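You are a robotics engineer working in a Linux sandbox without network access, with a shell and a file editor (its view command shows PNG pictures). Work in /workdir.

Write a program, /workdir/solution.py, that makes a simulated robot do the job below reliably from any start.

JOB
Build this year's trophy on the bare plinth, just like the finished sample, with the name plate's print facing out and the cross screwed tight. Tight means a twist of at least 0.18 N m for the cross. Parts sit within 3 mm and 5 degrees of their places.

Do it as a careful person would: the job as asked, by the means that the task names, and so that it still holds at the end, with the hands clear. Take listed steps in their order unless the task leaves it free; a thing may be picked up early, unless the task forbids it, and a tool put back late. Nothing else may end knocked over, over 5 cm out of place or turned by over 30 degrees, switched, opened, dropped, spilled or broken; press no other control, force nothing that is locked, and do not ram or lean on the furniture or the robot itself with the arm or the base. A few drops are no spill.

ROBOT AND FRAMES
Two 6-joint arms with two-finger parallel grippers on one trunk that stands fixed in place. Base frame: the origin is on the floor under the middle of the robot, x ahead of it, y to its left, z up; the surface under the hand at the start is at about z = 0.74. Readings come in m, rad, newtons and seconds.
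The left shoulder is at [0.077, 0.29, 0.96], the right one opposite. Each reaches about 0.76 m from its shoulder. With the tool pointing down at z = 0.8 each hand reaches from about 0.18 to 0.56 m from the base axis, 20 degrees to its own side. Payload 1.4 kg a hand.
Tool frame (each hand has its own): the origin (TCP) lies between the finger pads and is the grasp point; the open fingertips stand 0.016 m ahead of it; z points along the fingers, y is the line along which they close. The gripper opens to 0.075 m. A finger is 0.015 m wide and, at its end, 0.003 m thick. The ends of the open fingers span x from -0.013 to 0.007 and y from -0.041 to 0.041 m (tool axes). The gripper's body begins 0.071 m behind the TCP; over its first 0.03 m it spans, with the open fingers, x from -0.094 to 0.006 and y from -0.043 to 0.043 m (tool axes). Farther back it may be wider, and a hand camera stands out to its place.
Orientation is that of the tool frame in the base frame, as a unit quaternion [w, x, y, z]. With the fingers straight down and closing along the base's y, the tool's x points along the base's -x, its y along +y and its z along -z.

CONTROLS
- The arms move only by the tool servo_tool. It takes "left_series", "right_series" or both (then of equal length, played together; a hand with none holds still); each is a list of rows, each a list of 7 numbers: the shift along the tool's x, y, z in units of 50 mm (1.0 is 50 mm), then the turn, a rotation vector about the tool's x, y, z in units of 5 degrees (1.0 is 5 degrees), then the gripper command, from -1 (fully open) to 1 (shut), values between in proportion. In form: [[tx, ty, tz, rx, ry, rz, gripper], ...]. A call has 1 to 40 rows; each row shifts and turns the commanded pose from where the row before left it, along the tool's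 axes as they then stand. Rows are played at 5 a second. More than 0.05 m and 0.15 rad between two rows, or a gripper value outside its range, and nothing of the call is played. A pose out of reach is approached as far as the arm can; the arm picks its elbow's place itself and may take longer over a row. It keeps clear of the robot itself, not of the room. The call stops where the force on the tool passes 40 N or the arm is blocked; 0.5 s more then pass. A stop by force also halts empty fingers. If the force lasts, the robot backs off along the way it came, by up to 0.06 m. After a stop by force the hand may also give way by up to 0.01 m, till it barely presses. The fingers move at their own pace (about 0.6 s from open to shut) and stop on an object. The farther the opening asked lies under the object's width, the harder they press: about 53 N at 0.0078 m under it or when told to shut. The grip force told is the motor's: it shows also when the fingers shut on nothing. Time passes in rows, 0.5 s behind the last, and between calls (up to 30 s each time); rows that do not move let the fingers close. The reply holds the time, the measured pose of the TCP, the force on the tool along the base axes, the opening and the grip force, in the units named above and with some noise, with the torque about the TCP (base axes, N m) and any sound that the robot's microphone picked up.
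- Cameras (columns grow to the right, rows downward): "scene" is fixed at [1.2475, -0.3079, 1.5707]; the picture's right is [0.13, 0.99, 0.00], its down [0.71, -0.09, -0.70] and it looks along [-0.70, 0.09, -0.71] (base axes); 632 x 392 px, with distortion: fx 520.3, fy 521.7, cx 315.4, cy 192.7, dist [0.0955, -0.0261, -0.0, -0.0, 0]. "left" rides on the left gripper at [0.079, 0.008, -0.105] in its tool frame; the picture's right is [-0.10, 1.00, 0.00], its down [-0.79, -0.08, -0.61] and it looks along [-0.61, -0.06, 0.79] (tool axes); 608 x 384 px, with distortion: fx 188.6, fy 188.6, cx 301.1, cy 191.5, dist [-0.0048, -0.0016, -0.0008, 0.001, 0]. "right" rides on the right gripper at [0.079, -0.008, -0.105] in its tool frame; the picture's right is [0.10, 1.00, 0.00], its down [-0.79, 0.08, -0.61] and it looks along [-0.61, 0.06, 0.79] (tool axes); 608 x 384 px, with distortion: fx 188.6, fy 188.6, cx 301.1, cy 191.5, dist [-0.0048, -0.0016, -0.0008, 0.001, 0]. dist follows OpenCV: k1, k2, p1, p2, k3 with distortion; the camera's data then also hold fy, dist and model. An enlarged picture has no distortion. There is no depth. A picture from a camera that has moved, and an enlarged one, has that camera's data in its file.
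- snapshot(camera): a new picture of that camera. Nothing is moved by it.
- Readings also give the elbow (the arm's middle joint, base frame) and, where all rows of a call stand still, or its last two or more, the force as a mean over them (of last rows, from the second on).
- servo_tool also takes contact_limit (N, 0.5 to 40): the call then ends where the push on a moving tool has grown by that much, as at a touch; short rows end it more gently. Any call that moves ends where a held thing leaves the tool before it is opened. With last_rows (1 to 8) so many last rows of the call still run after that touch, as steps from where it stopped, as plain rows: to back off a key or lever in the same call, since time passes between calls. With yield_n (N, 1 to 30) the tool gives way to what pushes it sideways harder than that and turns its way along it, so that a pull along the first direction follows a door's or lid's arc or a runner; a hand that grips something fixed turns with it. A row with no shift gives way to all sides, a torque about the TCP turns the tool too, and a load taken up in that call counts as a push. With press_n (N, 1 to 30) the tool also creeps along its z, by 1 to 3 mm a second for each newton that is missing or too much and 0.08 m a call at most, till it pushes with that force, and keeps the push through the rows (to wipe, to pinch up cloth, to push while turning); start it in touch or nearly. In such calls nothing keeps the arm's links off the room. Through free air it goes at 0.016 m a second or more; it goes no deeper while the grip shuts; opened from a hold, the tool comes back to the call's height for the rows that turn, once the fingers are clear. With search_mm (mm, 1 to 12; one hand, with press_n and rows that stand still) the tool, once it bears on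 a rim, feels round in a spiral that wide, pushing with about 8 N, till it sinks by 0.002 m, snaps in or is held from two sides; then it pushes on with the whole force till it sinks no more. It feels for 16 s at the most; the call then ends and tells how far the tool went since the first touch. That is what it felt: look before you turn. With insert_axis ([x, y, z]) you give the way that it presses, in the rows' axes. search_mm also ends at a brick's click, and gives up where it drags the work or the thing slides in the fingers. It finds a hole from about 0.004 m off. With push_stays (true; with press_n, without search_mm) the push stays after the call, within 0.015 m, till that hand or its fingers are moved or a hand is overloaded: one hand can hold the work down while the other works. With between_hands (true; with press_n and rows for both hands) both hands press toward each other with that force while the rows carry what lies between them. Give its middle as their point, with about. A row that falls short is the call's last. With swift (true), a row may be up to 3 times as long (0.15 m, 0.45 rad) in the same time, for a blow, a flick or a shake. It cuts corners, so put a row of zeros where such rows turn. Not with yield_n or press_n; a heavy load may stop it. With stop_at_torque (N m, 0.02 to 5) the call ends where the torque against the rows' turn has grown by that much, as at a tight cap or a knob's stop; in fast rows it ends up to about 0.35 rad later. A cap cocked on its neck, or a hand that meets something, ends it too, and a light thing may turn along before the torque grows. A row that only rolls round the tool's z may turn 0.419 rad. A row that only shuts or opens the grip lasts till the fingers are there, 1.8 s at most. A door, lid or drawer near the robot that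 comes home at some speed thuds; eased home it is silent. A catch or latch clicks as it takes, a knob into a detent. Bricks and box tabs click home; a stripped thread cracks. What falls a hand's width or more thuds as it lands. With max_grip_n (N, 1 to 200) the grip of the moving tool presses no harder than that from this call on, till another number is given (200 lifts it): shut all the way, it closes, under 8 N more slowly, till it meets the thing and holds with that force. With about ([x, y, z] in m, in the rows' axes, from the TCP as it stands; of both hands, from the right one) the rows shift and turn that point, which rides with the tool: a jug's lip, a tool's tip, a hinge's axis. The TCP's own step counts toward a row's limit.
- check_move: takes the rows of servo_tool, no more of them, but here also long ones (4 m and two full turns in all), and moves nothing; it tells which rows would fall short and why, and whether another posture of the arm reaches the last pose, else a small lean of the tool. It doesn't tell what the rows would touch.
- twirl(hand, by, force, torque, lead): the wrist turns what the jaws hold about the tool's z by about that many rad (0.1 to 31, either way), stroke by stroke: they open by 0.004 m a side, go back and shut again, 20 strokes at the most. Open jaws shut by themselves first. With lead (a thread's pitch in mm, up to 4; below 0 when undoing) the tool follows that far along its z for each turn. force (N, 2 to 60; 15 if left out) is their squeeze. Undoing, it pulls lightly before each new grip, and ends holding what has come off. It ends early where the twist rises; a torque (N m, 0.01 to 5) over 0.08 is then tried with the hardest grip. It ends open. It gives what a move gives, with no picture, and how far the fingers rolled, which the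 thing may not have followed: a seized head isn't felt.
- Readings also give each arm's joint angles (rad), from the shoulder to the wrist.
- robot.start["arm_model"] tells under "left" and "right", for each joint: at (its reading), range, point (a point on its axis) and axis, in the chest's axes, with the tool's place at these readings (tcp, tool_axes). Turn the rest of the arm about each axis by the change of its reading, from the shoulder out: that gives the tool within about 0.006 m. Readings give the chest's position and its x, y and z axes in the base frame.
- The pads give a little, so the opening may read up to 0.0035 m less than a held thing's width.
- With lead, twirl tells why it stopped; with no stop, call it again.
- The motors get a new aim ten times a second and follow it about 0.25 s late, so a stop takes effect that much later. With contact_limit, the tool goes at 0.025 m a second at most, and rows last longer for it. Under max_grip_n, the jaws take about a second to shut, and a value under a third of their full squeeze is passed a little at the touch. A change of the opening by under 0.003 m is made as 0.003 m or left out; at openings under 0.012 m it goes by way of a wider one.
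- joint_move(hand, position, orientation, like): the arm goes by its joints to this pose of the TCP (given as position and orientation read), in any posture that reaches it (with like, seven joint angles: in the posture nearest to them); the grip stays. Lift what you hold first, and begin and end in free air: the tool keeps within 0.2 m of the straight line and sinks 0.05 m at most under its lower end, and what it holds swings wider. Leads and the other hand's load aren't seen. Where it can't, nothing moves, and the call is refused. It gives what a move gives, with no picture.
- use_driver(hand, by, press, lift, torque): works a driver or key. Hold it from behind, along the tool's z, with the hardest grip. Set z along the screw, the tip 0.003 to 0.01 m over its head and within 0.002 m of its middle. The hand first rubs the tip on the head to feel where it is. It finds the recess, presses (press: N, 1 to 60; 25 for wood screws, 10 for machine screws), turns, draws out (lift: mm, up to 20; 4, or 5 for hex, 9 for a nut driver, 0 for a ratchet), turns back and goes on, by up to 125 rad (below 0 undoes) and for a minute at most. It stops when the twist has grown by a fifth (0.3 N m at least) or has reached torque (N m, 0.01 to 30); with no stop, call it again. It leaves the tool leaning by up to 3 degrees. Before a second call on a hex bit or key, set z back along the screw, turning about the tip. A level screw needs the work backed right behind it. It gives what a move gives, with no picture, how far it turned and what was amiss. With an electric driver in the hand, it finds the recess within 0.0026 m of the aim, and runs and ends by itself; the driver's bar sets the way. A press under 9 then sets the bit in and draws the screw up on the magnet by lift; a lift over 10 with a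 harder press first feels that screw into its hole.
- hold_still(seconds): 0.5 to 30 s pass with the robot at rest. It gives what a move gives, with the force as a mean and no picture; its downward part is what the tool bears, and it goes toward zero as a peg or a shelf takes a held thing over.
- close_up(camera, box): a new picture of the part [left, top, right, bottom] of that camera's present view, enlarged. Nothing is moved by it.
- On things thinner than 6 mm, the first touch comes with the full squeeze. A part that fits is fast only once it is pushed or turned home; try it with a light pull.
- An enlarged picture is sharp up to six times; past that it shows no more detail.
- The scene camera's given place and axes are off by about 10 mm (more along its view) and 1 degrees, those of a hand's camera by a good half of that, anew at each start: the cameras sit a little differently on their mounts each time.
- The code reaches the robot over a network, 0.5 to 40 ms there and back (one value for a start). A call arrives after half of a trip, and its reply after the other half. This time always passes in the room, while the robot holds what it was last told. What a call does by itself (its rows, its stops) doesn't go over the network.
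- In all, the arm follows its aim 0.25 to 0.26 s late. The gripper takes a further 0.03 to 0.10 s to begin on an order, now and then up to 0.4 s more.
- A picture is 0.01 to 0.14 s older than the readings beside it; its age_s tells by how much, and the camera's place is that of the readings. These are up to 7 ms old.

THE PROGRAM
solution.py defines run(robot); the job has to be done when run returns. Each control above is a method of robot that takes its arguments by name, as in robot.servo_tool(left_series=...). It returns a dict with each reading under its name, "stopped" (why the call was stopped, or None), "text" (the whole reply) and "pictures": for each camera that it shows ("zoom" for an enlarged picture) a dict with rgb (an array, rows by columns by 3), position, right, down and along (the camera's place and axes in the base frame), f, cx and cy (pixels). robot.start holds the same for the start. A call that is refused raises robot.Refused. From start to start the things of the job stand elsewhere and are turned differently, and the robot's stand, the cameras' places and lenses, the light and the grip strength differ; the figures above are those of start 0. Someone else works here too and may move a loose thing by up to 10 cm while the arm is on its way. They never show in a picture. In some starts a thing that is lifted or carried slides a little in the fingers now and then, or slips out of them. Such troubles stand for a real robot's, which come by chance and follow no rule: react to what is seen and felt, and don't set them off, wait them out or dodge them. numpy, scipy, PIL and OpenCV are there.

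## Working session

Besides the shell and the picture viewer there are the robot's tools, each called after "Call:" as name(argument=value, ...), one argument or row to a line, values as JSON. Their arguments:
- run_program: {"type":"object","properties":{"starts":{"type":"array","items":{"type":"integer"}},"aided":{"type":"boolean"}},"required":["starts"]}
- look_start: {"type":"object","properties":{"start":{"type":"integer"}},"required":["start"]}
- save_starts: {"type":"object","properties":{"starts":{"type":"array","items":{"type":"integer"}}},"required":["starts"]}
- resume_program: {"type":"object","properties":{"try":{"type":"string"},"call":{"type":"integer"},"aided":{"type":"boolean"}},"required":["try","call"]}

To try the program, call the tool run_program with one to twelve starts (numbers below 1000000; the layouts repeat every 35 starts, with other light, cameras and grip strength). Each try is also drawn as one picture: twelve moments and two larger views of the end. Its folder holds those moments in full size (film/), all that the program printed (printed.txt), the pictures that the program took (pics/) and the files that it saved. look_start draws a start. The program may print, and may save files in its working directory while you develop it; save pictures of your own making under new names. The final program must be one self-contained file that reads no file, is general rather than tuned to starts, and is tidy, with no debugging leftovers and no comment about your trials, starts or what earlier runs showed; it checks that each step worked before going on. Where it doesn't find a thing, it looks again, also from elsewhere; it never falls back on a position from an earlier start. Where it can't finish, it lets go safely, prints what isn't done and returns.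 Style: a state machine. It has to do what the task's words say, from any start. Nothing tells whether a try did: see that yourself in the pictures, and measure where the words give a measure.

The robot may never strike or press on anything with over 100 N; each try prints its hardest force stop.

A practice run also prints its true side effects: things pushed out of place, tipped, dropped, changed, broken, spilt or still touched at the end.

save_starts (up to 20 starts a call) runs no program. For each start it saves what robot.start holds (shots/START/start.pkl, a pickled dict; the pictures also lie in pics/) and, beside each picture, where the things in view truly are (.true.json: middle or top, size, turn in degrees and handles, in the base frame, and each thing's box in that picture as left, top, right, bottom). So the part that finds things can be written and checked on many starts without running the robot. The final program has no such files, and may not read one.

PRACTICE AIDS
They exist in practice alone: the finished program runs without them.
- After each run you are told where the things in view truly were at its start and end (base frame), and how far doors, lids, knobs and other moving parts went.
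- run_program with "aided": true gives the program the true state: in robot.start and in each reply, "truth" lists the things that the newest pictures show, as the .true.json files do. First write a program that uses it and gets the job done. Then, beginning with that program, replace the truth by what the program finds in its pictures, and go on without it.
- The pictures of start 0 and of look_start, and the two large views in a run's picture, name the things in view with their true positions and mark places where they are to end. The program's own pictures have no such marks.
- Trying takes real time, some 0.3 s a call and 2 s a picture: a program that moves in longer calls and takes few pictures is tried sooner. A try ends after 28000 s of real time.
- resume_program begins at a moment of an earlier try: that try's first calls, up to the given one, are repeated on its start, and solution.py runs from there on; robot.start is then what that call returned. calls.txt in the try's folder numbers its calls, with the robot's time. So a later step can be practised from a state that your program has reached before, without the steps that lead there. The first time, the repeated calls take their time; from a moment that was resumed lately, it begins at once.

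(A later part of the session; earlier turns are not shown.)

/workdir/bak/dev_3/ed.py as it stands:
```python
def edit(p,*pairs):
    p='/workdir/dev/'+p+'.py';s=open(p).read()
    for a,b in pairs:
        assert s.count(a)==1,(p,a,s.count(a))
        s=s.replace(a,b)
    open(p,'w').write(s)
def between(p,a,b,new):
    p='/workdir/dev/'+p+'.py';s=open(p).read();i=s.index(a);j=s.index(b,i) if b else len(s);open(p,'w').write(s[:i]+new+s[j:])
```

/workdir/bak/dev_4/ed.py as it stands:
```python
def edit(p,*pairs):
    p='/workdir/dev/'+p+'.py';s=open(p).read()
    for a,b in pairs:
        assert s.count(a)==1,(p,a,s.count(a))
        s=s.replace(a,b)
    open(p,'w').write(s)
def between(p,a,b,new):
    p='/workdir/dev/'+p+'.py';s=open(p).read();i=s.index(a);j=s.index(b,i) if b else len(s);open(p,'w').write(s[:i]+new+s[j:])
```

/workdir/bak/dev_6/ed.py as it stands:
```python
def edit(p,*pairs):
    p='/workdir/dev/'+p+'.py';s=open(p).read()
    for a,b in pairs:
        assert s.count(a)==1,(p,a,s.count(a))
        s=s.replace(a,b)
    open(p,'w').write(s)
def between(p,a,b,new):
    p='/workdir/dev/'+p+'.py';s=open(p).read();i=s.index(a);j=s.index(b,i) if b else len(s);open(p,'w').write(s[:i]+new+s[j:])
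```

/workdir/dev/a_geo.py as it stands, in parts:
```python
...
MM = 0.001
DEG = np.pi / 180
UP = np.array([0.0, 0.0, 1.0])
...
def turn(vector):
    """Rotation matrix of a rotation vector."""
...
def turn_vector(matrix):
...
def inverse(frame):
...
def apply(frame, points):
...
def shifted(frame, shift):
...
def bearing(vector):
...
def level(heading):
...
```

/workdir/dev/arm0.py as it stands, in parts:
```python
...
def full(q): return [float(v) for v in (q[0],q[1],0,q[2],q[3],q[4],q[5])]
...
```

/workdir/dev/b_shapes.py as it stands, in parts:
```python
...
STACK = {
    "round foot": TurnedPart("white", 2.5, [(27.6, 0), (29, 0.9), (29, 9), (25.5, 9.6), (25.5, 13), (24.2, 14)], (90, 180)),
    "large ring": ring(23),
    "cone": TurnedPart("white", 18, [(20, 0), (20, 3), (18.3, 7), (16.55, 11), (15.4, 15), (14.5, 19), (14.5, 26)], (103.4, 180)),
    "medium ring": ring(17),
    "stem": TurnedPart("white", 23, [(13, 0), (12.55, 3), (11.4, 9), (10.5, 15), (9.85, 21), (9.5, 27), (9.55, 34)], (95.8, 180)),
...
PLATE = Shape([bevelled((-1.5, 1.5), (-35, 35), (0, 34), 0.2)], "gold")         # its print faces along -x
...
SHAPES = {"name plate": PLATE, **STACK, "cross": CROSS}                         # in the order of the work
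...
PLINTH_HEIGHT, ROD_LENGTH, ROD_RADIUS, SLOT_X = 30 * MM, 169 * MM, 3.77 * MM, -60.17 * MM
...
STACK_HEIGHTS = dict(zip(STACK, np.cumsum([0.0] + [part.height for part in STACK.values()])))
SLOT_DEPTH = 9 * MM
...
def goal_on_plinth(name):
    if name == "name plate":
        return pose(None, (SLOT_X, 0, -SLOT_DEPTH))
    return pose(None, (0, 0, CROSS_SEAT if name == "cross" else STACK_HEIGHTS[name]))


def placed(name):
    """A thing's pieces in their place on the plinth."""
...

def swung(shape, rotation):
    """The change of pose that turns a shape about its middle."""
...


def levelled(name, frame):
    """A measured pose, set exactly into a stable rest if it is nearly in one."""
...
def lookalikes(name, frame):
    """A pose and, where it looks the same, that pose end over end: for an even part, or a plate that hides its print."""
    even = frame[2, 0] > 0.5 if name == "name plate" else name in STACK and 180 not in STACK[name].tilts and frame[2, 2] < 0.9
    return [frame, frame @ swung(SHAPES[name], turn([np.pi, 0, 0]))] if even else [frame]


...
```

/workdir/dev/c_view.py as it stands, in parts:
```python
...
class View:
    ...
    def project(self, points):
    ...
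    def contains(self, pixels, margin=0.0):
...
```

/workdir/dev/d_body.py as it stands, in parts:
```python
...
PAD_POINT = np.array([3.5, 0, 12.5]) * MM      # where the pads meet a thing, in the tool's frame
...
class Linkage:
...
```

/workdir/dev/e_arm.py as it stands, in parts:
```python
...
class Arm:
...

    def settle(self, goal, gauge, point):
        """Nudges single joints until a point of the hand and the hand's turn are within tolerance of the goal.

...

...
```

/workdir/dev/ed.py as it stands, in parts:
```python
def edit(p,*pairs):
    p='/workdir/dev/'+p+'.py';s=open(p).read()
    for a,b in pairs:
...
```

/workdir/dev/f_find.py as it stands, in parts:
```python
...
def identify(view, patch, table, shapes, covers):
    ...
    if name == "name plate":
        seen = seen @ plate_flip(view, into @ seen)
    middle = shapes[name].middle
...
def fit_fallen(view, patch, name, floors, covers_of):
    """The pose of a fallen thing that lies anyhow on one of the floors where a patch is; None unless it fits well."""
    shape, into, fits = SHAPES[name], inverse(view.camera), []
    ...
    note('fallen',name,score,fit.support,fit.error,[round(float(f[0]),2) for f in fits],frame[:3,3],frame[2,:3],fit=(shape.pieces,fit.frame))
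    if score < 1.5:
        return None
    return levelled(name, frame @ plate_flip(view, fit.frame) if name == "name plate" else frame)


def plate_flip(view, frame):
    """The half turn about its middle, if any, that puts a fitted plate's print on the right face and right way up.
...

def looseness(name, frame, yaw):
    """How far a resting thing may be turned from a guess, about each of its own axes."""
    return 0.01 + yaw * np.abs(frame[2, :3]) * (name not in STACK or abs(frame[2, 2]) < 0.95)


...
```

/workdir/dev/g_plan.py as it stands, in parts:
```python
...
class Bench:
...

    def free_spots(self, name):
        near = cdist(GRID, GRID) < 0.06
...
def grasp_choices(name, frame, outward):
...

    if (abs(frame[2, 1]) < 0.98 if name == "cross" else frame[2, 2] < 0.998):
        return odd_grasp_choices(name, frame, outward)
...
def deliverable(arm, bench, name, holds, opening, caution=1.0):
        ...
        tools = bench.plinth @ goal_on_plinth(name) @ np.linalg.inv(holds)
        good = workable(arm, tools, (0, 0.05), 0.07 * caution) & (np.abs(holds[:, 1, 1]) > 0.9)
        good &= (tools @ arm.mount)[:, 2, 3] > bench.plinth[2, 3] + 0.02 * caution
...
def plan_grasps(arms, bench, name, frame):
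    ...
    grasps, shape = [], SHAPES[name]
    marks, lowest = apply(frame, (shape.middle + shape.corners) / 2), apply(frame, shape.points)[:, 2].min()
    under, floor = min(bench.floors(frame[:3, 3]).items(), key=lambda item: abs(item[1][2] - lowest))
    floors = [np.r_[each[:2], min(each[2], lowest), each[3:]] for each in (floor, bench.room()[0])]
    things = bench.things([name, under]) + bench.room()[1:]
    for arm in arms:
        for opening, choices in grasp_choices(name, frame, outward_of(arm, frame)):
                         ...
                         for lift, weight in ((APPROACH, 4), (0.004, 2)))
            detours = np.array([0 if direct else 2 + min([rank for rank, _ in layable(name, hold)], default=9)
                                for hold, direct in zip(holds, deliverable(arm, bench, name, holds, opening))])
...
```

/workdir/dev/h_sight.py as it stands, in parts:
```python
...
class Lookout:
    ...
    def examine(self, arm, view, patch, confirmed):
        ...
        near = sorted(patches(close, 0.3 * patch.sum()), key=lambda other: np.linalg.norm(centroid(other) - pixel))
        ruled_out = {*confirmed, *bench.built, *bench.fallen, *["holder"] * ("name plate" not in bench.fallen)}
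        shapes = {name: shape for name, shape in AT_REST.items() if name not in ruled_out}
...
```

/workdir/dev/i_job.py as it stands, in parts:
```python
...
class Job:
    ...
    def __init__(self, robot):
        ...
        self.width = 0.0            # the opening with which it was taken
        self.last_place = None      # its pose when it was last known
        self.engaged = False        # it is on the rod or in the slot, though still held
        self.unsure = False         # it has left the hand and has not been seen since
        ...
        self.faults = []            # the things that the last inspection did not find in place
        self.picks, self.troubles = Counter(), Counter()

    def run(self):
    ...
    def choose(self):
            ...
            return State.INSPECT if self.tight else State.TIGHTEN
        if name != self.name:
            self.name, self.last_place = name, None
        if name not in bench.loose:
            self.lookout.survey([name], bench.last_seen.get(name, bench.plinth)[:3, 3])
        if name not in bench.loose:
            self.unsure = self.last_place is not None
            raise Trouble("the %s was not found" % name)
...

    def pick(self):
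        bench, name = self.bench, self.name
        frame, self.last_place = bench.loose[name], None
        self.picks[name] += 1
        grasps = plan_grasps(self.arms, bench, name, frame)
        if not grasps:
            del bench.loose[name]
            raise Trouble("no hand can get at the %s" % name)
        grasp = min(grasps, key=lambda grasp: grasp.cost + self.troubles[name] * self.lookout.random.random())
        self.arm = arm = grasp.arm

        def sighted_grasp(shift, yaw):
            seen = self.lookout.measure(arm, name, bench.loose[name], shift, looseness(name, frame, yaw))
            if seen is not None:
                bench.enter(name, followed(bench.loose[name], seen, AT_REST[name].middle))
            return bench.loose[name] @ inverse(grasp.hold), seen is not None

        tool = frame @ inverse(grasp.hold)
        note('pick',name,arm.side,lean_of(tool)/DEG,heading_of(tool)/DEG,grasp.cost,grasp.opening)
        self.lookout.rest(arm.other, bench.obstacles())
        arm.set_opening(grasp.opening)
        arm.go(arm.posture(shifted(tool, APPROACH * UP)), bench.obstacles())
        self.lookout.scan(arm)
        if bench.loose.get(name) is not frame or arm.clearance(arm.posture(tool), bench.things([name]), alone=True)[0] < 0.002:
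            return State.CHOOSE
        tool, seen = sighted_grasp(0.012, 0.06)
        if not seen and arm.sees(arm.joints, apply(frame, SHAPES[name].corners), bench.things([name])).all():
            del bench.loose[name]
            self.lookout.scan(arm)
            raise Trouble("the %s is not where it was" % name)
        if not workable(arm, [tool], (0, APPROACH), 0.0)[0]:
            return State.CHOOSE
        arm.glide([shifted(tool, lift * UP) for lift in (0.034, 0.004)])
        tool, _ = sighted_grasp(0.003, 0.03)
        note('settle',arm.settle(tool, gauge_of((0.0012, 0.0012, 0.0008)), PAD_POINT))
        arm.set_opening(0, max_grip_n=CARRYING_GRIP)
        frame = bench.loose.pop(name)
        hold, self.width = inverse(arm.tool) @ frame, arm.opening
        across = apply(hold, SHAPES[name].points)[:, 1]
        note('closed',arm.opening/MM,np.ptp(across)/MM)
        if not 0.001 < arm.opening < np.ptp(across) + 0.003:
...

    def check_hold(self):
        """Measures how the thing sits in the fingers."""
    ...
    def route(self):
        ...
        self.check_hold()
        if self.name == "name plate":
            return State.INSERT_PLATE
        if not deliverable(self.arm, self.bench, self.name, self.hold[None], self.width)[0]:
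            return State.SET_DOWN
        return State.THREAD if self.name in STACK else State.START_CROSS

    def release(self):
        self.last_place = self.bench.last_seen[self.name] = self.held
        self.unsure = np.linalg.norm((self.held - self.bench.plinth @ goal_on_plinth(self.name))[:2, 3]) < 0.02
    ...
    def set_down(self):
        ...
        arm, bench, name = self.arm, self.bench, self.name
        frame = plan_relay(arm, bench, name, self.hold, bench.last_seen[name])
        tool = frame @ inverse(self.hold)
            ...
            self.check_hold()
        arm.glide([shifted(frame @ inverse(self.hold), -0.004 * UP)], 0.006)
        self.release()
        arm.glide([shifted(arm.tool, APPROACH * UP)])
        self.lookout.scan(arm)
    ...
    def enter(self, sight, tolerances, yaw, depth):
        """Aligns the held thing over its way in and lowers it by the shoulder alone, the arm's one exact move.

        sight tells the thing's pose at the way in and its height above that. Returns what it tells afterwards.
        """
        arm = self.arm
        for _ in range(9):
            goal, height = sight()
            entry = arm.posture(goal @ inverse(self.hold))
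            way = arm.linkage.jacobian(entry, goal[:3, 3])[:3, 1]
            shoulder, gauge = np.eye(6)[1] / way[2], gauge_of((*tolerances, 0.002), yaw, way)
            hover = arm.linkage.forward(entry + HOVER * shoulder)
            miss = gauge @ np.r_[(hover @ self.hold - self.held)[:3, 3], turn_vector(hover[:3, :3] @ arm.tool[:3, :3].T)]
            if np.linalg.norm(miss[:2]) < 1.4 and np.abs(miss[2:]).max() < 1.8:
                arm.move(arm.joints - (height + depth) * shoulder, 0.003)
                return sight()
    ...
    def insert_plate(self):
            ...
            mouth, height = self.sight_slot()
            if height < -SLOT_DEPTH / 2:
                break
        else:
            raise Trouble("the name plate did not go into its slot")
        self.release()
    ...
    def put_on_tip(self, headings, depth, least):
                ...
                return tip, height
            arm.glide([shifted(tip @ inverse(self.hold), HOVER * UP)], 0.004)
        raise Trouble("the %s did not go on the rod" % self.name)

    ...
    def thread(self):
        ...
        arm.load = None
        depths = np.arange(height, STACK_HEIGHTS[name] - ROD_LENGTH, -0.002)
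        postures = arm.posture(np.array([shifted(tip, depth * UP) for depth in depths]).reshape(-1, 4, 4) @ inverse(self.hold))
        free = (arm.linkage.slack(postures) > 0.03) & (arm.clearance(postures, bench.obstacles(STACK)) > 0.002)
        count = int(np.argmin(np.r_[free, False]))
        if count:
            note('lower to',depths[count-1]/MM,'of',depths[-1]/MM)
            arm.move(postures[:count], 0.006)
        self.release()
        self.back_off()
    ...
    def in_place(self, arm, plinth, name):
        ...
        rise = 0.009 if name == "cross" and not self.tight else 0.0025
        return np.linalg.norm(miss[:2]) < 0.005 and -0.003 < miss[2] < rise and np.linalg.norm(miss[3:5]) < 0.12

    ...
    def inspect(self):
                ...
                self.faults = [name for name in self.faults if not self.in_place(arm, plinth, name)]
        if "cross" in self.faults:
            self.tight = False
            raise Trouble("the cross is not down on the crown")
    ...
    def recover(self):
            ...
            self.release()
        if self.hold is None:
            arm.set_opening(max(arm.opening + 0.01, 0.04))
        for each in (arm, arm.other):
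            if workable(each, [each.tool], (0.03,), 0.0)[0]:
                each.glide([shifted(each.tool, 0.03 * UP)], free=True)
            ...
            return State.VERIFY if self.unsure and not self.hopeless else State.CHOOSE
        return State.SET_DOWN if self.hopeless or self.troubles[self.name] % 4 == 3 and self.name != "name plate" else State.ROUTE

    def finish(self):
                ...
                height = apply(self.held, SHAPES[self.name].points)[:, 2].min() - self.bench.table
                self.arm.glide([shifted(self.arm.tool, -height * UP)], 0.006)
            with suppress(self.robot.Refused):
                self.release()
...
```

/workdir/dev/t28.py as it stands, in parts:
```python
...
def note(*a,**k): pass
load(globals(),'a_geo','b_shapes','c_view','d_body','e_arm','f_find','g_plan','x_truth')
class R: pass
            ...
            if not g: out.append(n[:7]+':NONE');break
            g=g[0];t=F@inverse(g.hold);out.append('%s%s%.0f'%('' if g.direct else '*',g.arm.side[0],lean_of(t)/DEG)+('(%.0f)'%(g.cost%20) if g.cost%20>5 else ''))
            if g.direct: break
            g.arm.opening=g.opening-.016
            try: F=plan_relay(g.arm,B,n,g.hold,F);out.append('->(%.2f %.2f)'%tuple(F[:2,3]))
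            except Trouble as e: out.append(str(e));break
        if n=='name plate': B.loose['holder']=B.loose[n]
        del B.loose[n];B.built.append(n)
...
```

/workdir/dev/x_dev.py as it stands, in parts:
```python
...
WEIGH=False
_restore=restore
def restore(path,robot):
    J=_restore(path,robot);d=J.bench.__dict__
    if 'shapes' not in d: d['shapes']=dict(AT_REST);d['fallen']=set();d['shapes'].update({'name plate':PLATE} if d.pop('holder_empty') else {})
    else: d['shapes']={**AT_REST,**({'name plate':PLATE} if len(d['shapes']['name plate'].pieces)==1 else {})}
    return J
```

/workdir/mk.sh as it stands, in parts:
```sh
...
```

```bash
cd /workdir && cat > /tmp/e.py <<'E'
import sys;sys.path.insert(0,'/workdir/dev')
from ed import *
edit('h_sight',('''*["holder"] * ("name plate" not in bench.fallen)}''','''"name plate" if "name plate" in bench.fallen else "holder"}'''))
edit('i_job',
('''        self.last_place = None      # its pose when it was last known
''',''),
('''        self.picks, self.troubles = Counter(), Counter()
''','''        self.picks, self.misses, self.troubles = Counter(), Counter(), Counter()
'''),
('''        if name != self.name:
            self.name, self.last_place = name, None
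''','''        self.name = name
'''),
('self.unsure = self.last_place is not None','self.unsure = name in bench.fallen'),
('''        self.last_place = self.bench.last_seen[self.name] = self.held''','''        self.bench.last_seen[self.name] = self.held'''),
('''        if self.name == "name plate":
            return State.INSERT_PLATE
        if not deliverable(self.arm, self.bench, self.name, self.hold[None], self.width)[0]:
            return State.SET_DOWN
        return State.THREAD if self.name in STACK else State.START_CROSS
''','''        if not deliverable(self.arm, self.bench, self.name, self.hold[None], self.width, 0.4)[0]:
            return State.SET_DOWN
        return {"name plate": State.INSERT_PLATE, "cross": State.START_CROSS}.get(self.name, State.THREAD)
'''),
('plan_relay(arm, bench, name, self.hold, bench.last_seen[name])','plan_relay(arm, bench, name, self.hold)'),
('''        arm.glide([shifted(frame @ inverse(self.hold), -0.004 * UP)], 0.006)
        self.release()
''','''        if np.trace(self.held[:3, :3].T @ frame[:3, :3]) < 2.5:
            raise Trouble("the %s sits otherwise in the hand than it seemed" % name)
        tool = frame @ inverse(self.hold)
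        arm.glide([shifted(tool, 0.008 * UP)], free=True)
        note('settle',arm.settle(shifted(tool, 0.006 * UP), gauge_of((0.005, 0.005, 0.003), 0.1), PAD_POINT))
        arm.move(arm.joints + 0.01 * arm.by_shoulder(arm.joints, frame[:3, 3], -1), 0.003)
        self.release()
        if not usual(name, frame):
            bench.fallen.add(name)
        peek(self,name)
'''),
('''        sight tells the thing's pose at the way in and its height above that. Returns what it tells afterwards.
        """
        arm = self.arm
''','''        sight tells the thing's pose at the way in and its height above that. Returns what it tells afterwards.
        After repeated misses the aim goes round the measured place, which may be a little off.
        """
        arm, misses = self.arm, self.misses[self.name]
        aside = np.interp(misses, (1, 2, 10), (0, 0.0005, 0.0008)) * level(2.4 * (misses - 2))
'''),
('''            entry = arm.posture(goal @ inverse(self.hold))
''','''            entry = arm.posture(shifted(goal, aside) @ inverse(self.hold))
'''),
('''            if height < -SLOT_DEPTH / 2:
                break
''','''            if height < -SLOT_DEPTH / 2:
                break
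            self.misses[self.name] += 1
'''),
('''            arm.glide([shifted(tip @ inverse(self.hold), HOVER * UP)], 0.004)
''','''            self.misses[self.name] += 1
            arm.glide([shifted(tip @ inverse(self.hold), HOVER * UP)], 0.004)
'''),
('''        depths = np.arange(height, STACK_HEIGHTS[name] - ROD_LENGTH, -0.002)
        postures = arm.posture(np.array([shifted(tip, depth * UP) for depth in depths]).reshape(-1, 4, 4) @ inverse(self.hold))
        free = (arm.linkage.slack(postures) > 0.03) & (arm.clearance(postures, bench.obstacles(STACK)) > 0.002)
        count = int(np.argmin(np.r_[free, False]))
        if count:
            note('lower to',depths[count-1]/MM,'of',depths[-1]/MM)
            arm.move(postures[:count], 0.006)
''','''        arm.lower(shifted(tip, height * UP) @ inverse(self.hold), ROD_LENGTH + height - STACK_HEIGHTS[name], bench.obstacles(STACK))
'''),
('''-0.003 < miss[2] < rise and np.linalg.norm(miss[3:5]) < 0.12''','''-0.003 < miss[2] < rise and np.linalg.norm(miss[3:6 if name == "name plate" else 5]) < 0.12'''),
('''        if "cross" in self.faults:
''','''        if "name plate" in self.faults:
            self.name = "name plate"
            self.bench.built.remove(self.name)
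            raise Trouble("the name plate is not in its slot")
        if "cross" in self.faults:
'''),
('''        if self.hold is None:
            return State.VERIFY if''','''        if self.hold is None:
            if self.name in STACK or self.name == "cross":
                bench.fallen.add(self.name)
            return State.VERIFY if'''),
(''' % 4 == 3 and self.name != "name plate" else''',''' % 4 == 3 else'''),
('''                self.arm.glide([shifted(self.arm.tool, -height * UP)], 0.006)
''','''                self.arm.lower(self.arm.tool, height, self.bench.things())
'''),
)
between('i_job','    def pick(self):','    def check_hold(self):','''    def pick(self):
        """Comes down on the thing, measures it twice on the way, closes the fingers and lifts it."""
        bench, name = self.bench, self.name
        self.picks[name] += 1
        grasps = [grasp for frame in lookalikes(name, bench.loose[name]) for grasp in plan_grasps(self.arms, bench, name, frame)]
        if not grasps:
            del bench.loose[name]
            raise Trouble("no hand can get at the %s" % name)
        _, arm, frame, hold, opening = min(grasps, key=lambda grasp: grasp.cost + self.troubles[name] * self.lookout.random.random())
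        self.arm, tool = arm, frame @ inverse(hold)
        bench.enter(name, frame)
        note('pick',name,arm.side,lean_of(tool)/DEG,heading_of(tool)/DEG,_,opening,'up',frame[2,:3],'at',frame[:3,3],'pad',apply(inverse(hold),PAD_POINT)/MM)
        self.lookout.rest(arm.other, bench.obstacles())
        arm.set_opening(opening)
        arm.go(arm.posture(shifted(tool, APPROACH * UP)), bench.obstacles())
        self.lookout.scan(arm)
        if bench.loose.get(name) is not frame or arm.clearance(arm.posture(tool), bench.beside(name, frame)[0], alone=True)[0] < 0.002:
            return State.CHOOSE
        if not self.sight_loose(0.012, 0.06) and arm.sees(arm.joints, apply(frame, SHAPES[name].corners), bench.things([name])).all():
            del bench.loose[name]
            self.lookout.scan(arm)
            raise Trouble("the %s is not where it was" % name)
        tool = bench.loose[name] @ inverse(hold)
        if not workable(arm, [tool], (0, APPROACH), 0.0)[0]:
            return State.CHOOSE
        arm.glide([shifted(tool, lift * UP) for lift in (0.034, 0.004)])
        self.sight_loose(0.003, 0.03)
        note('settle',arm.settle(bench.loose[name] @ inverse(hold), gauge_of((0.0012, 0.0012, 0.0008)), PAD_POINT))
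        if np.ptp(SHAPES[name].points @ frame[2, :3]) < 0.006:
            arm.move(arm.joints + 2 * SKIM * arm.by_shoulder(arm.joints, arm.tool[:3, 3], -1), 0.003)
        self.take()
        return State.ROUTE

    def sight_loose(self, shift, swing):
        """Measures anew where the thing lies, before the hand takes it. False if it is not seen."""
        bench, name = self.bench, self.name
        frame = bench.loose[name]
        seen = self.lookout.measure(self.arm, name, frame, shift, looseness(name, frame, swing))
        if seen is not None:
            bench.enter(name, levelled(name, seen))
            if np.linalg.norm(turn_vector(seen[:3, :3].T @ frame[:3, :3])) > 0.2:
                raise Trouble("the %s lies otherwise than it seemed" % name)
        return seen is not None

    def take(self):
        """Closes the fingers on the thing and lifts it until its camera sees all of it."""
        arm, bench, name = self.arm, self.bench, self.name
        arm.set_opening(0, max_grip_n=CARRYING_GRIP)
        frame = bench.loose.pop(name)
        hold, self.width = inverse(arm.tool) @ frame, arm.opening
        across = apply(hold, SHAPES[name].points)[:, 1]
        note('closed',arm.opening/MM,np.ptp(across)/MM)
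        if not 0.001 < arm.opening < np.ptp(across) + 0.003:
            raise Trouble("the fingers did not close on the %s" % name)
        self.hold, arm.weight = shifted(hold, (0, -(across.min() + across.max()) / 2, 0)), SHAPES[name].weight
        if name == "name plate" and name not in bench.fallen:
            bench.fallen.add(name)
            bench.enter("holder", frame)
        for lift in (APPROACH, 0.03, 0.03):
            arm.glide([shifted(arm.tool, lift * UP)])
            if arm.sees(arm.joints, apply(self.held, SHAPES[name].corners), opening=0.2, alone=True).all():
                break

''')
edit('e_arm',('''    def settle(self, goal''','''    def lower(self, tool, depth, obstacles):
        """Goes straight down from a tool pose, by a depth or as far as there is room."""
        postures = self.posture(np.array([shifted(tool, -each * UP) for each in np.arange(0, max(depth, MM), 0.002)]))
        free = (self.linkage.slack(postures) > 0.03) & (self.clearance(postures, obstacles) > 0.002)
        count = int(np.argmin(np.r_[free, False]))
        if count:
            note('lower',2*count,'of',depth/MM)
            self.move(postures[:count], 0.006)

    def shoulder_lift(self, joints, point):
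        """The turn of the shoulder alone, the arm's one exact move, for each metre that a point of the hand is to rise."""
        return np.eye(6)[1] / self.linkage.jacobian(joints, point)[2, 1]

    def sink(self, point, depth):
        self.move(self.joints - depth * self.shoulder_lift(self.joints, point), 0.003)

    def settle(self, goal'''))
edit('i_job',('arm.move(arm.joints + 2 * SKIM * arm.by_shoulder(arm.joints, arm.tool[:3, 3], -1), 0.003)','arm.sink(arm.tool[:3, 3], 2 * SKIM)'),
('arm.move(arm.joints + 0.01 * arm.by_shoulder(arm.joints, frame[:3, 3], -1), 0.003)','arm.sink(frame[:3, 3], 0.01)'),
('''            way = arm.linkage.jacobian(entry, goal[:3, 3])[:3, 1]
            shoulder, gauge = np.eye(6)[1] / way[2], gauge_of((*tolerances, 0.002), yaw, way)
            hover = arm.linkage.forward(entry + HOVER * shoulder)
''','''            gauge = gauge_of((*tolerances, 0.002), yaw, arm.linkage.jacobian(entry, goal[:3, 3])[:3, 1])
            hover = arm.linkage.forward(entry + HOVER * arm.shoulder_lift(entry, goal[:3, 3]))
'''),
('arm.move(arm.joints - (height + depth) * shoulder, 0.003)','arm.sink(goal[:3, 3], height + depth)'),
("lowers it by the shoulder alone, the arm's one exact move.","lowers it by the shoulder alone."))
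edit('b_shapes',('''def swung(''','''def usual(name, frame):
    """Does a thing rest as it is laid out for the job: the cross on its face, all others upright?"""
    return abs(frame[2, 1]) > 0.98 if name == "cross" else frame[2, 2] > 0.998


def swung('''))
edit('g_plan',('''    if (abs(frame[2, 1]) < 0.98 if name == "cross" else frame[2, 2] < 0.998):''','''    if not usual(name, frame):'''),
('''    marks, lowest = apply(frame, (shape.middle + shape.corners) / 2), apply(frame, shape.points)[:, 2].min()
    under, floor = min(bench.floors(frame[:3, 3]).items(), key=lambda item: abs(item[1][2] - lowest))
    floors = [np.r_[each[:2], min(each[2], lowest), each[3:]] for each in (floor, bench.room()[0])]
    things = bench.things([name, under]) + bench.room()[1:]
''','''    marks, (things, floors) = apply(frame, (shape.middle + shape.corners) / 2), bench.beside(name, frame)
'''),
('''    def free_spots(''','''    def beside(self, name, frame):
        """The obstacles around a thing, and apart from them those beneath it."""
        lowest = apply(frame, SHAPES[name].points)[:, 2].min()
        under, floor = min(self.floors(frame[:3, 3]).items(), key=lambda item: abs(item[1][2] - lowest))
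        floors = [np.r_[each[:2], min(each[2], lowest), each[3:]] for each in (floor, self.room()[0])]
        return self.things([name, under]) + self.room()[1:], floors

    def free_spots('''))
edit('f_find',('''def looseness(name, frame, yaw):
    """How far a resting thing may be turned from a guess, about each of its own axes."""
    return 0.01 + yaw * np.abs(frame[2, :3]) * (name not in STACK or abs(frame[2, 2]) < 0.95)
''','''def looseness(name, frame, swing):
    """How far a resting thing may be turned from a guess, about each of its own axes."""
    free = np.abs(frame[2, :3]) if usual(name, frame) else np.ones(3)
    return 0.01 + swing * free * (1, 1, name not in STACK)
'''))
s=open('/workdir/dev/x_dev.py').read();i=s.index('_restore=restore')
open('/workdir/dev/x_dev.py','w').write(s[:i]+'''_restore=restore
def restore(path,robot):
    J=_restore(path,robot);d=J.bench.__dict__
    d.setdefault('fallen',set());J.__dict__.setdefault('misses',Counter())
    if 'holder' in J.bench.loose or d.pop('holder_empty',0): d['fallen'].add('name plate')
    return J
''')
s=open('/workdir/dev/t28.py').read()
s=s.replace("g=g[0];t=F@inverse(g.hold);out.append('%s%s%.0f'%('' if g.direct else","g=g[0];t=F@inverse(g.hold);direct=deliverable(g.arm,B,n,g.hold[None],g.opening)[0];out.append('%s%s%.0f'%('' if direct else").replace('if g.direct','if direct').replace('g.hold,F);','g.hold);').replace("B.loose['holder']=B.loose[n]","B.loose['holder']=B.loose[n];B.fallen.add(n)")
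open('/workdir/dev/t28.py','w').write(s)
E
python3 /tmp/e.py; (OMP_NUM_THREADS=1 python3 dev/t28.py $(seq 0 17) > /tmp/a.txt 2>&1 & OMP_NUM_THREADS=1 python3 dev/t28.py $(seq 18 34) > /tmp/b.txt 2>&1; wait); cat /tmp/a.txt /tmp/b.txt
```

```text
0 r39 r45 l42 l45 r45 r45 l42 l45 l51 l45 l-0 | l55 -50 hold 55 40 [ -8. -46.] 8.2s
1 *r39 ->(0.42 -0.44) *r39 ->(0.42 -0.44) *r39 ->(0.42 -0.44) r42 r51 l45 r42 l45 l45 l39 r45 l45 r-6 | l55 -50 hold 55 30 [ -8. -46.] 17.4s
2 r39 r42 l45 l45 r45 r42 l45 l45 r45 l45 r-6 | r55 -50 hold 55 -40 [-8. 46.] 10.1s
3 r39 r45 r45 l45 r45 r45 r45 r36 r45 l45 *r-6 ->(0.40 0.09) l-6 | l55 -50 hold 55 30 [ -8. -46.] 12.0s
4 r39 r45 l42 l45 r45 l42 l45 l45 r45 l45 *r45 ->(0.33 -0.02) l-6 | l55 -50 hold 55 40 [ -8. -46.] 12.9s
5 r39 l45 r45 l45 l42 r45 l45 l45 l45 r45 r-3 | l55 -50 hold 55 30 [ -8. -46.] 10.8s
6 r39 r42 r42 l45 r45 r45 l45 l45 r45 l45 *r30 ->(0.40 -0.47) r-6 | l55 -50 hold 55 30 [ -8. -46.] 11.1s
7 r39 r45 l45 l45 l45 r57 l45 r45 r45 l45 r-18 | l55 -50 hold 55 40 [ -8. -46.] 7.9s
8 r39 r45 l39 l45 r45 r45 l45 r45 l45 l45 *l30 ->(0.44 0.40) l-6 | l55 -50 hold 55 30 [ -8. -46.] 12.1s
9 r39 r45 l45 l48 r45 r45 l45 l45 r45 l45 r-6 | l62 -50 hold 60 40 [ -8. -46.] 6.6s
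10 r39 r45 r45 l45 r45 r45 l45 l45 r45 r45 *l24 ->(0.36 -0.09) r-6 | l55 -50 hold 55 40 [ -8. -46.] 10.9s
11 r39 r42 l45 l45 r45 r45 l45 r45 r45 l45 r-6 | l55 -50 hold 55 30 [ -8. -46.] 9.8s
12 r39 r45 r45 l45 r45 r45 l45 l45 r45 l45 *r30 ->(0.44 -0.36) r-6 | l55 -50 hold 55 40 [ -8. -46.] 11.4s
13 r39 r42 l42 l45 l36 r45 l45 l45 r42 l45 *r3 ->(0.36 0.09) l-6 | l55 -50 hold 55 30 [ -8. -46.] 14.6s
14 *r39 ->(0.42 -0.28) *r39 ->(0.42 -0.28) *r39 ->(0.42 -0.28) r45 r42 l45 r45 l45 l45 l45 r45 l51 r-6 | l55 -50 hold 55 20 [ -8. -46.] 17.8s
15 *r39 ->(0.46 -0.44) *r39 ->(0.46 -0.44) *r39 ->(0.46 -0.44) r45 r39 l45 *r-3(17) ->(0.42 -0.48) r45 r45 r45 l45 r45 l45 l-15(9) | l55 -50 hold 55 30 [ -8. -46.] 24.6s
16 r39 r45 l42 r45 r45 r45 r45 l45 r45 r45 l-6 | l55 -50 hold 55 40 [ -8. -46.] 7.8s
17 *r27 ->(0.42 -0.44) *r39 ->(0.42 -0.44) *r39 ->(0.42 -0.44) r42 l42 l45 r42 l57(8) r51(6) l45 l42 r48(7) *r-6 ->(0.29 -0.18) r-6 | l55 -50 hold 55 30 [ -8. -46.] 15.3s
18 r39 r45 l48 r45 r45 r45 r45 l48 r45 r42 r-6 | r55 -50 hold 55 -40 [-8. 46.] 9.5s
19 r39 r45 l42 l45 l45 r45 l45 l45 r45 l45 l-6 | l55 -50 hold 55 30 [ -8. -46.] 10.4s
20 r39 r45 l45 l45 r45 r45 r45 l45 r42 l45 l-15 | l55 -50 hold 55 40 [ -8. -46.] 8.8s
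21 r39 r45 l42 r45 r45 r45 l45 l42 l45 l45 r-12 | l55 -50 hold 55 30 [ -8. -46.] 10.4s
22 r39 r45 l45 l45 r45 r45 l45 r45 l45 l45 r-6 | l55 -50 hold 55 30 [ -8. -46.] 9.1s
23 r39 r45 l45 l45 l45 r45 l45 l42 r45 l45 *l6 ->(0.44 0.24) l-6 | l55 -50 hold 55 30 [ -8. -46.] 10.8s
24 r39 r45 l45 l45 r45 r45 l45 l45 r42 l45 l-3 | l55 -50 hold 55 30 [ -8. -46.] 8.9s
25 r39 r45 l45 l45 r45 r45 l45 l45 r45 l45 *l24 ->(0.32 -0.13) r-6 | l55 -50 hold 55 30 [ -8. -46.] 11.5s
26 r39 r42 l45 l45 r45 r45 l45 r45 r45 l45 *r3 ->(0.36 0.09) l-6 | l55 -50 hold 55 30 [ -8. -46.] 11.8s
27 r39 r45 l42 r51 r42 r45 l45 l45 r45 r45 r-6 | l55 -50 hold 55 30 [ -8. -46.] 8.5s
28 r39 l45 l42 l45 r45 r45 l42 l45 r39 l45 *r-6 ->(0.32 0.13) l-6 | l55 -50 hold 55 30 [ -8. -46.] 10.2s
29 r42 r45 l45 l45 r45 r45 l45 l45 r45 r42 *r36 ->(0.40 0.13) l-6 | r55 -50 hold 55 -40 [-8. 46.] 11.0s
30 r39 l45 r42 r45 r45 r45 l45 l45 r45 l45 r-6 | l55 -50 hold 55 30 [ -8. -46.] 8.1s
31 r39 r45 r45 r45 r45 stem:NONE r45 r45 r45 r48 l12 | r55 -50 hold 60 -40 [-8. 46.] 10.4s
32 r39 r45 r45 l45 r45 r45 l45 l45 r45 l45 r-6 | l55 -50 hold 55 30 [ -8. -46.] 10.4s
33 r39 r45 l45 l45 l45 l42 l45 l45 r45 l45 l-6(7) | l55 -50 hold 55 40 [ -8. -46.] 10.6s
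34 r39 l45 l45 l45 r45 r45 l45 l45 r45 r45 r-6 | l55 -50 hold 55 30 [ -8. -46.] 10.4s
```

```bash
cd /workdir && cat dev/util.py | head -20; cat > dev/t61.py <<'E'
from util import *
import lay
def note(*a,**k): pass
load(globals(),'a_geo','b_shapes','c_view','d_body','e_arm','f_find','g_plan','x_truth')
class R: pass
for s in (1,14,15,17,31,0,9):
    T=lay.truth(s)
    if 'bare plinth' not in T: T['bare plinth']=dict(centre=[.57,-.01 if s==9 else -.11,.84],yaw=-90)
    r=R();r.start=lay.start(s);arms=[Arm(r,x) for x in('left','right')];arms[0].other,arms[1].other=arms[::-1];B=Bench();fill(B,T,True)
    n='name plate';F=B.loose[n];print(s,B.plinth[:3,3],F[:3,3],bearing(F[:3,0])/DEG,T['stem']['centre'])
    A=arms[1]
    for op,ch in grasp_choices(n,F,outward_of(A,F))[:1]:
        for t,c in ch[:58:2][14:26]:
            h=inverse(t)@F;tool=B.plinth@goal_on_plinth(n)@inverse(h);q=A.posture(tool)
            print('  ',round(lean_of(tool)/DEG),'slack %.2f %.2f'%(A.linkage.slack(q),A.linkage.slack(A.posture(shifted(tool,.05*UP)))),'cam %.3f'%((tool@A.mount)[2,3]-B.plinth[2,3]),'clear %.3f'%A.clearance(q,B.obstacles([n]),op,True)[0],end=';')
        print()
E
OMP_NUM_THREADS=1 python3 dev/t61.py; for r in runs/*_start{1,14,15,17,31}; do grep -h "pick name plate" $r/log.txt $r/printed.txt 2>/dev/null | head -1 | sed "s|^|$r |"; done | tail -20
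```

```text
import sys,pickle,time,glob; sys.path[:0]=['/workdir','/workdir/dev']
def load(g,*fs):
    for f in fs: exec(compile(open(f'/workdir/dev/{f}.py').read(),f,'exec'),g)
import numpy as np, cv2
np.set_printoptions(precision=4,suppress=True,linewidth=200)
def tile(ims,n,out='v/a.png'):
    ims=list(ims);H=max(i.shape[0] for i in ims);W=max(i.shape[1] for i in ims)
    ims=[cv2.copyMakeBorder(i,0,H-i.shape[0],0,W-i.shape[1],0) for i in ims]
    while len(ims)%n: ims.append(ims[0]*0)
    cv2.imwrite(out,np.vstack([np.hstack(ims[i:i+n]) for i in range(0,len(ims),n)]))
def crop(rgb,u,size=380,label='',flip=True,pad=10,centre=None,r=None):
    c=(u.min(0)+u.max(0))/2 if centre is None else np.array(centre); r=r or np.abs(u-c).max()+pad; s=size/2/r*(-1 if flip else 1)
    im=cv2.warpAffine(np.ascontiguousarray(rgb[:,:,::-1]).astype(np.uint8),np.array([[s,0,size/2-s*c[0]],[0,s,size/2-s*c[1]]]),(size,size),flags=cv2.INTER_CUBIC)
    for a in size/2+s*(u-c): cv2.circle(im,(int(a[0]*8),int(a[1]*8)),5,(0,255,0),-1,cv2.LINE_AA,3)
    cv2.putText(im,label,(4,14),0,.45,(0,255,255));return im
1 [ 0.378 -0.01   0.77 ] [ 0.534 -0.293  0.743] -7.9999999999999964 [0.251, 0.115, 0.757]
   18 slack 1.00 0.85 cam 0.102 clear -0.013;   21 slack 0.96 0.90 cam 0.096 clear -0.007;   24 slack 0.91 0.91 cam 0.090 clear -0.001;   27 slack 0.87 0.87 cam 0.084 clear 0.002;   30 slack 0.82 0.82 cam 0.078 clear -0.006;   33 slack 0.77 0.77 cam 0.071 clear -0.015;   36 slack 0.72 0.72 cam 0.065 clear -0.020;   39 slack 0.67 0.67 cam 0.058 clear -0.023;   42 slack 0.62 0.62 cam 0.051 clear -0.026;   45 slack 0.57 0.57 cam 0.044 clear -0.028;   48 slack 0.52 0.52 cam 0.037 clear -0.030;   51 slack 0.47 0.47 cam 0.029 clear -0.031;
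14 [ 0.378 -0.06   0.77 ] [ 0.348 -0.26   0.743] -28.000000000000014 [0.215, -0.251, 0.757]
   18 slack 1.00 0.93 cam 0.101 clear -0.013;   21 slack 0.96 0.98 cam 0.095 clear -0.007;   24 slack 0.91 0.94 cam 0.089 clear -0.001;   27 slack 0.87 0.89 cam 0.083 clear 0.002;   30 slack 0.83 0.85 cam 0.077 clear -0.006;   33 slack 0.78 0.80 cam 0.070 clear -0.015;   36 slack 0.75 0.76 cam 0.063 clear -0.020;   39 slack 0.71 0.71 cam 0.056 clear -0.023;   42 slack 0.66 0.66 cam 0.049 clear -0.026;   45 slack 0.61 0.61 cam 0.042 clear -0.028;   48 slack 0.56 0.56 cam 0.035 clear -0.030;   51 slack 0.51 0.51 cam 0.028 clear -0.031;
15 [0.378 0.04  0.77 ] [ 0.522 -0.225  0.743] 25.999999999999996 [0.413, -0.194, 0.757]
   18 slack 0.91 0.74 cam 0.101 clear -0.013;   21 slack 0.94 0.79 cam 0.095 clear -0.007;   24 slack 0.89 0.84 cam 0.089 clear -0.000;   27 slack 0.84 0.84 cam 0.083 clear 0.002;   30 slack 0.80 0.80 cam 0.077 clear -0.007;   33 slack 0.75 0.75 cam 0.070 clear -0.015;   36 slack 0.70 0.70 cam 0.064 clear -0.020;   39 slack 0.65 0.65 cam 0.057 clear -0.023;   42 slack 0.60 0.60 cam 0.050 clear -0.026;   45 slack 0.55 0.55 cam 0.043 clear -0.028;   48 slack 0.49 0.49 cam 0.036 clear -0.030;   51 slack 0.44 0.44 cam 0.028 clear -0.031;
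17 [ 0.378 -0.01   0.77 ] [ 0.35  -0.293  0.743] 0.0 [0.212, -0.336, 0.757]
   18 slack 1.00 0.85 cam 0.101 clear -0.013;   21 slack 0.96 0.90 cam 0.096 clear -0.007;   24 slack 0.91 0.91 cam 0.090 clear -0.000;   27 slack 0.87 0.87 cam 0.084 clear 0.002;   30 slack 0.82 0.82 cam 0.077 clear -0.007;   33 slack 0.77 0.77 cam 0.071 clear -0.015;   36 slack 0.72 0.72 cam 0.064 clear -0.020;   39 slack 0.67 0.67 cam 0.057 clear -0.023;   42 slack 0.62 0.62 cam 0.050 clear -0.026;   45 slack 0.57 0.57 cam 0.043 clear -0.028;   48 slack 0.52 0.52 cam 0.036 clear -0.030;   51 slack 0.47 0.47 cam 0.029 clear -0.031;
31 [ 0.578 -0.11   0.77 ] [ 0.584 -0.38   0.743] -29.000000000000004 [0.521, -0.163, 0.757]
   18 slack 0.61 0.50 cam 0.102 clear -0.013;   21 slack 0.74 0.62 cam 0.096 clear -0.007;   24 slack 0.86 0.75 cam 0.090 clear -0.001;   27 slack 0.99 0.87 cam 0.084 clear 0.006;   30 slack 1.02 0.99 cam 0.078 clear 0.006;   33 slack 1.00 1.00 cam 0.072 clear 0.006;   36 slack 0.98 0.98 cam 0.065 clear 0.006;   39 slack 0.95 0.95 cam 0.058 clear 0.006;   42 slack 0.93 0.93 cam 0.051 clear 0.006;   45 slack 0.90 0.90 cam 0.044 clear 0.006;   48 slack 0.88 0.88 cam 0.037 clear 0.006;   51 slack 0.86 0.86 cam 0.030 clear 0.006;
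0 [ 0.528 -0.01   0.77 ] [ 0.57  -0.271  0.743] -3.000000000000004 [0.577, -0.161, 0.757]
   18 slack 0.53 0.42 cam 0.101 clear -0.013;   21 slack 0.64 0.53 cam 0.096 clear -0.007;   24 slack 0.75 0.63 cam 0.090 clear -0.001;   27 slack 0.85 0.74 cam 0.084 clear 0.006;   30 slack 0.92 0.85 cam 0.077 clear 0.010;   33 slack 0.88 0.88 cam 0.071 clear 0.010;   36 slack 0.85 0.85 cam 0.064 clear 0.010;   39 slack 0.81 0.81 cam 0.057 clear 0.010;   42 slack 0.77 0.77 cam 0.050 clear 0.010;   45 slack 0.74 0.74 cam 0.043 clear 0.010;   48 slack 0.70 0.70 cam 0.036 clear 0.010;   51 slack 0.66 0.66 cam 0.028 clear 0.010;
9 [ 0.578 -0.01   0.77 ] [ 0.551 -0.194  0.743] -9.0 [0.565, -0.32, 0.757]
   18 slack 0.13 0.03 cam 0.101 clear -0.013;   21 slack 0.25 0.14 cam 0.096 clear -0.007;   24 slack 0.36 0.25 cam 0.090 clear -0.001;   27 slack 0.47 0.37 cam 0.084 clear 0.006;   30 slack 0.58 0.48 cam 0.077 clear 0.010;   33 slack 0.69 0.59 cam 0.071 clear 0.010;   36 slack 0.80 0.70 cam 0.064 clear 0.010;   39 slack 0.85 0.81 cam 0.057 clear 0.010;   42 slack 0.81 0.81 cam 0.050 clear 0.010;   45 slack 0.78 0.78 cam 0.043 clear 0.010;   48 slack 0.75 0.75 cam 0.036 clear 0.010;   51 slack 0.72 0.72 cam 0.029 clear 0.010;
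runs/030_start1 1343[-1] pick name plate right 21.00 -8.00 5.20
runs/031_start1 74[-1] pick name plate right 39.00 -8.00 6.94
runs/032_start1 74[21] pick name plate right 15.00 82.00 3.89
runs/034_start1 105[40] pick name plate right 15.00 81.31 4.16 0.02
runs/043_start14 105[42] pick name plate right 15.00 62.40 3.11 0.02
runs/038_start15 105[42] pick name plate right 30.00 25.72 4.35 0.07
runs/038_start31 137[50] pick name plate right 39.00 -31.33 1.92 0.07
```

```bash
cd /workdir
cat > /tmp/e.py <<'E'
import sys;sys.path.insert(0,'/workdir/dev')
from ed import *
edit('g_plan',(''' 0.07 * caution) & (np.abs(holds[:, 1, 1]) > 0.9)''',''' 0.07 * caution)'''))
edit('b_shapes',('even = frame[2, 0] > 0.5 if','even = frame[2, 0] > 0.7 if'))
between('f_find','def plate_flip(','def looseness(','''def read_plate(view, frame):
    """Reads the face of a fitted plate that the camera sees: "printed", "blank" or None if it cannot be told.

    Also returns the half turn, if any, that puts the print on the right face and right way up.
    Only the upper line of the print reaches out to both sides.
    """
    eye = apply(inverse(frame), (0, 0, 0))
    along, up = np.meshgrid(np.linspace(-32, 32, 193), np.linspace(2, 32, 91))
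    pixels = view.project(apply(frame, np.stack([np.full(up.shape, 1.5 * np.sign(eye[0])), along, up], -1) * MM))
    red, yellow = (cv2.remap(image, *np.float32(pixels).transpose(2, 0, 1), cv2.INTER_LINEAR)
                   for image in (view.rgb[..., 0], view.maps["yellow"]))
    strokes = cv2.morphologyEx(np.log(red + 6), cv2.MORPH_BLACKHAT, np.ones((1, 9))) > 0.15
    bands = [(np.abs(along) > 15) & (np.abs(up - height) < 3) for height in (27, 7)]
    upper, lower = (strokes[band].mean() for band in bands)
    note('print',abs(eye[0]) * view.focal / (eye @ eye),np.sign(eye[0]),upper,lower,min(yellow[band].mean() for band in bands))
    if abs(eye[0]) * view.focal / (eye @ eye) > 700 and view.contains(pixels).all():
        if max(upper, lower) > max(0.1, 2 * min(upper, lower)):
            return "printed", swung(PLATE, turn(np.pi * (eye[0] > 0) * UP) @ turn([np.pi * (lower > upper), 0, 0]))
        if max(upper, lower) < 0.01 and min(yellow[band].mean() for band in bands) > 0.8:
            return "blank", swung(PLATE, turn(np.pi * (eye[0] < 0) * UP))
    return None, np.eye(4)


''')
edit('f_find',('seen @ plate_flip(view, into @ seen)','seen @ read_plate(view, into @ seen)[1]'),
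('''    if score < 1.5:
        return None
    return levelled(name, frame @ plate_flip(view, fit.frame) if name == "name plate" else frame)''','''    if name == "name plate":
        face, flip = read_plate(view, fit.frame)
        frame = frame @ flip
        if face != "printed" and not (face == "blank" and frame[2, 0] > 0.3):
            return None
    return levelled(name, frame) if score > 1.5 else None'''),
('''    """The pose of a fallen thing that lies anyhow on one of the floors where a patch is; None unless it fits well."""''',
'''    """The pose of a thing that lies anyhow on one of the floors where a patch is; None unless it fits well.

    Of a plate the print has to be seen too, unless it lies on it.
    """'''))
edit('h_sight',('plate_flip(view, fit.frame) if','read_plate(view, fit.frame)[1] if'))
E
python3 /tmp/e.py; cat dev/t60.py; grep -h "print" runs/04[34]_start*/log.txt | head -5
```

```text
from ck import *
from util import tile,crop
ims=[];NOTE=[]
def note(*a,**k): NOTE.append((a,k))
for s in sys.argv[1:]:
    run='045_start'+s;J=restore(glob.glob('runs/%s/ck_*DROPPED*'%run)[0],None);c0=DEV['calls'];T=DEV['T']['name plate'];B=J.bench;L=J.lookout;n='name plate'
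    for x in [x for x in shots(run) if x['call']>c0][1::2]:
        v=view_of(x);A=J.arm;A.links=x['links'];A.opening=x['w'];t=time.time();NOTE.clear()
        place=np.array(T['centre'])+[0,0,B.table-.74];px=v.project(apply(inverse(v.camera),place))
        P=sorted(L.unexplained(v,n),key=lambda p:np.linalg.norm(centroid(p)-px))[:1]
        f=fit_fallen(v,P[0],n,[B.table]+[q[2] for q in B.floors(place)],lambda f:L.covers(A,n,f)) if P else None
        a=[q for q in NOTE if q[0][0]=='fallen'];p=[q[0][1:] for q in NOTE if q[0][0]=='print']
        print(s,'tilt',T['tilt'],'%.1fs'%(time.time()-t),'None' if f is None else ((apply(f,PLATE.middle)-place)/MM).round(0).tolist()+[round(np.arccos(f[2,2])/DEG)],a and np.round(a[0][0][2:5],2),a and a[0][0][5][:6],p and np.round(p[0],2))
        if a:
            pcs,G=a[0][1]['fit'];u=v.project(apply(G,outline(v,pcs,G,spacing=8)[0]));ims.append(crop(v.rgb,u,200,s+(' X' if f is None else '')))
tile(ims,7)
74[27] print -0.66 1428.04 True 0.22
65[22] print -0.27 548.98 False 0.08
66[23] print -0.58 1087.74 False 0.20
87[34] print -0.68 1420.60 True 0.19
66[23] print -0.40 895.33 False 0.17
```

```bash
cd /workdir && cat > dev/e28.py <<'E'
STOP_AFTER=6
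def peek(J,n):
    T={t['name']:t for t in J.robot.snapshot(camera='scene').get('truth',())}
    LOG('      truth',[(t['centre'],t['yaw'],t['tilt']) for t in (T.get(n),) if t])
_choose=Job.choose
Job.choose=lambda J: State.DONE if 'name plate' in J.bench.built else _choose(J)
def main(robot):
    if RESUME: J=restore(RESUME,robot);J.robot=robot;J.run();return
    J=Job(robot);J.calibrate();B=J.bench;L=J.lookout;L.survey(list(SHAPES));rng=np.random.default_rng(int(B.plinth[0,3]*1e7))
    n=J.name='name plate';J.pick();A=J.arm;J.check_hold();p0=J.held[:3,3]
    u=rng.random()
    if u<.6:
        A.glide([shifted(A.tool,rng.uniform((-.008,-.008,-.02),(.008,.008,.03)))],.004)
        A.set_opening(J.width+.016);A.set_opening(0);J.state=State.ROUTE
    else:
        DEV['slip']=A.side,rng.uniform(.1,.7),J.width;L.rest(A.other,B.obstacles());J.state=State.INSERT_PLATE
    J.run();print('picks',J.picks[n],'calls',DEV['calls'],B.built)
E
./mk.sh x_truth x_dev e28
```

```text
(no output)
```

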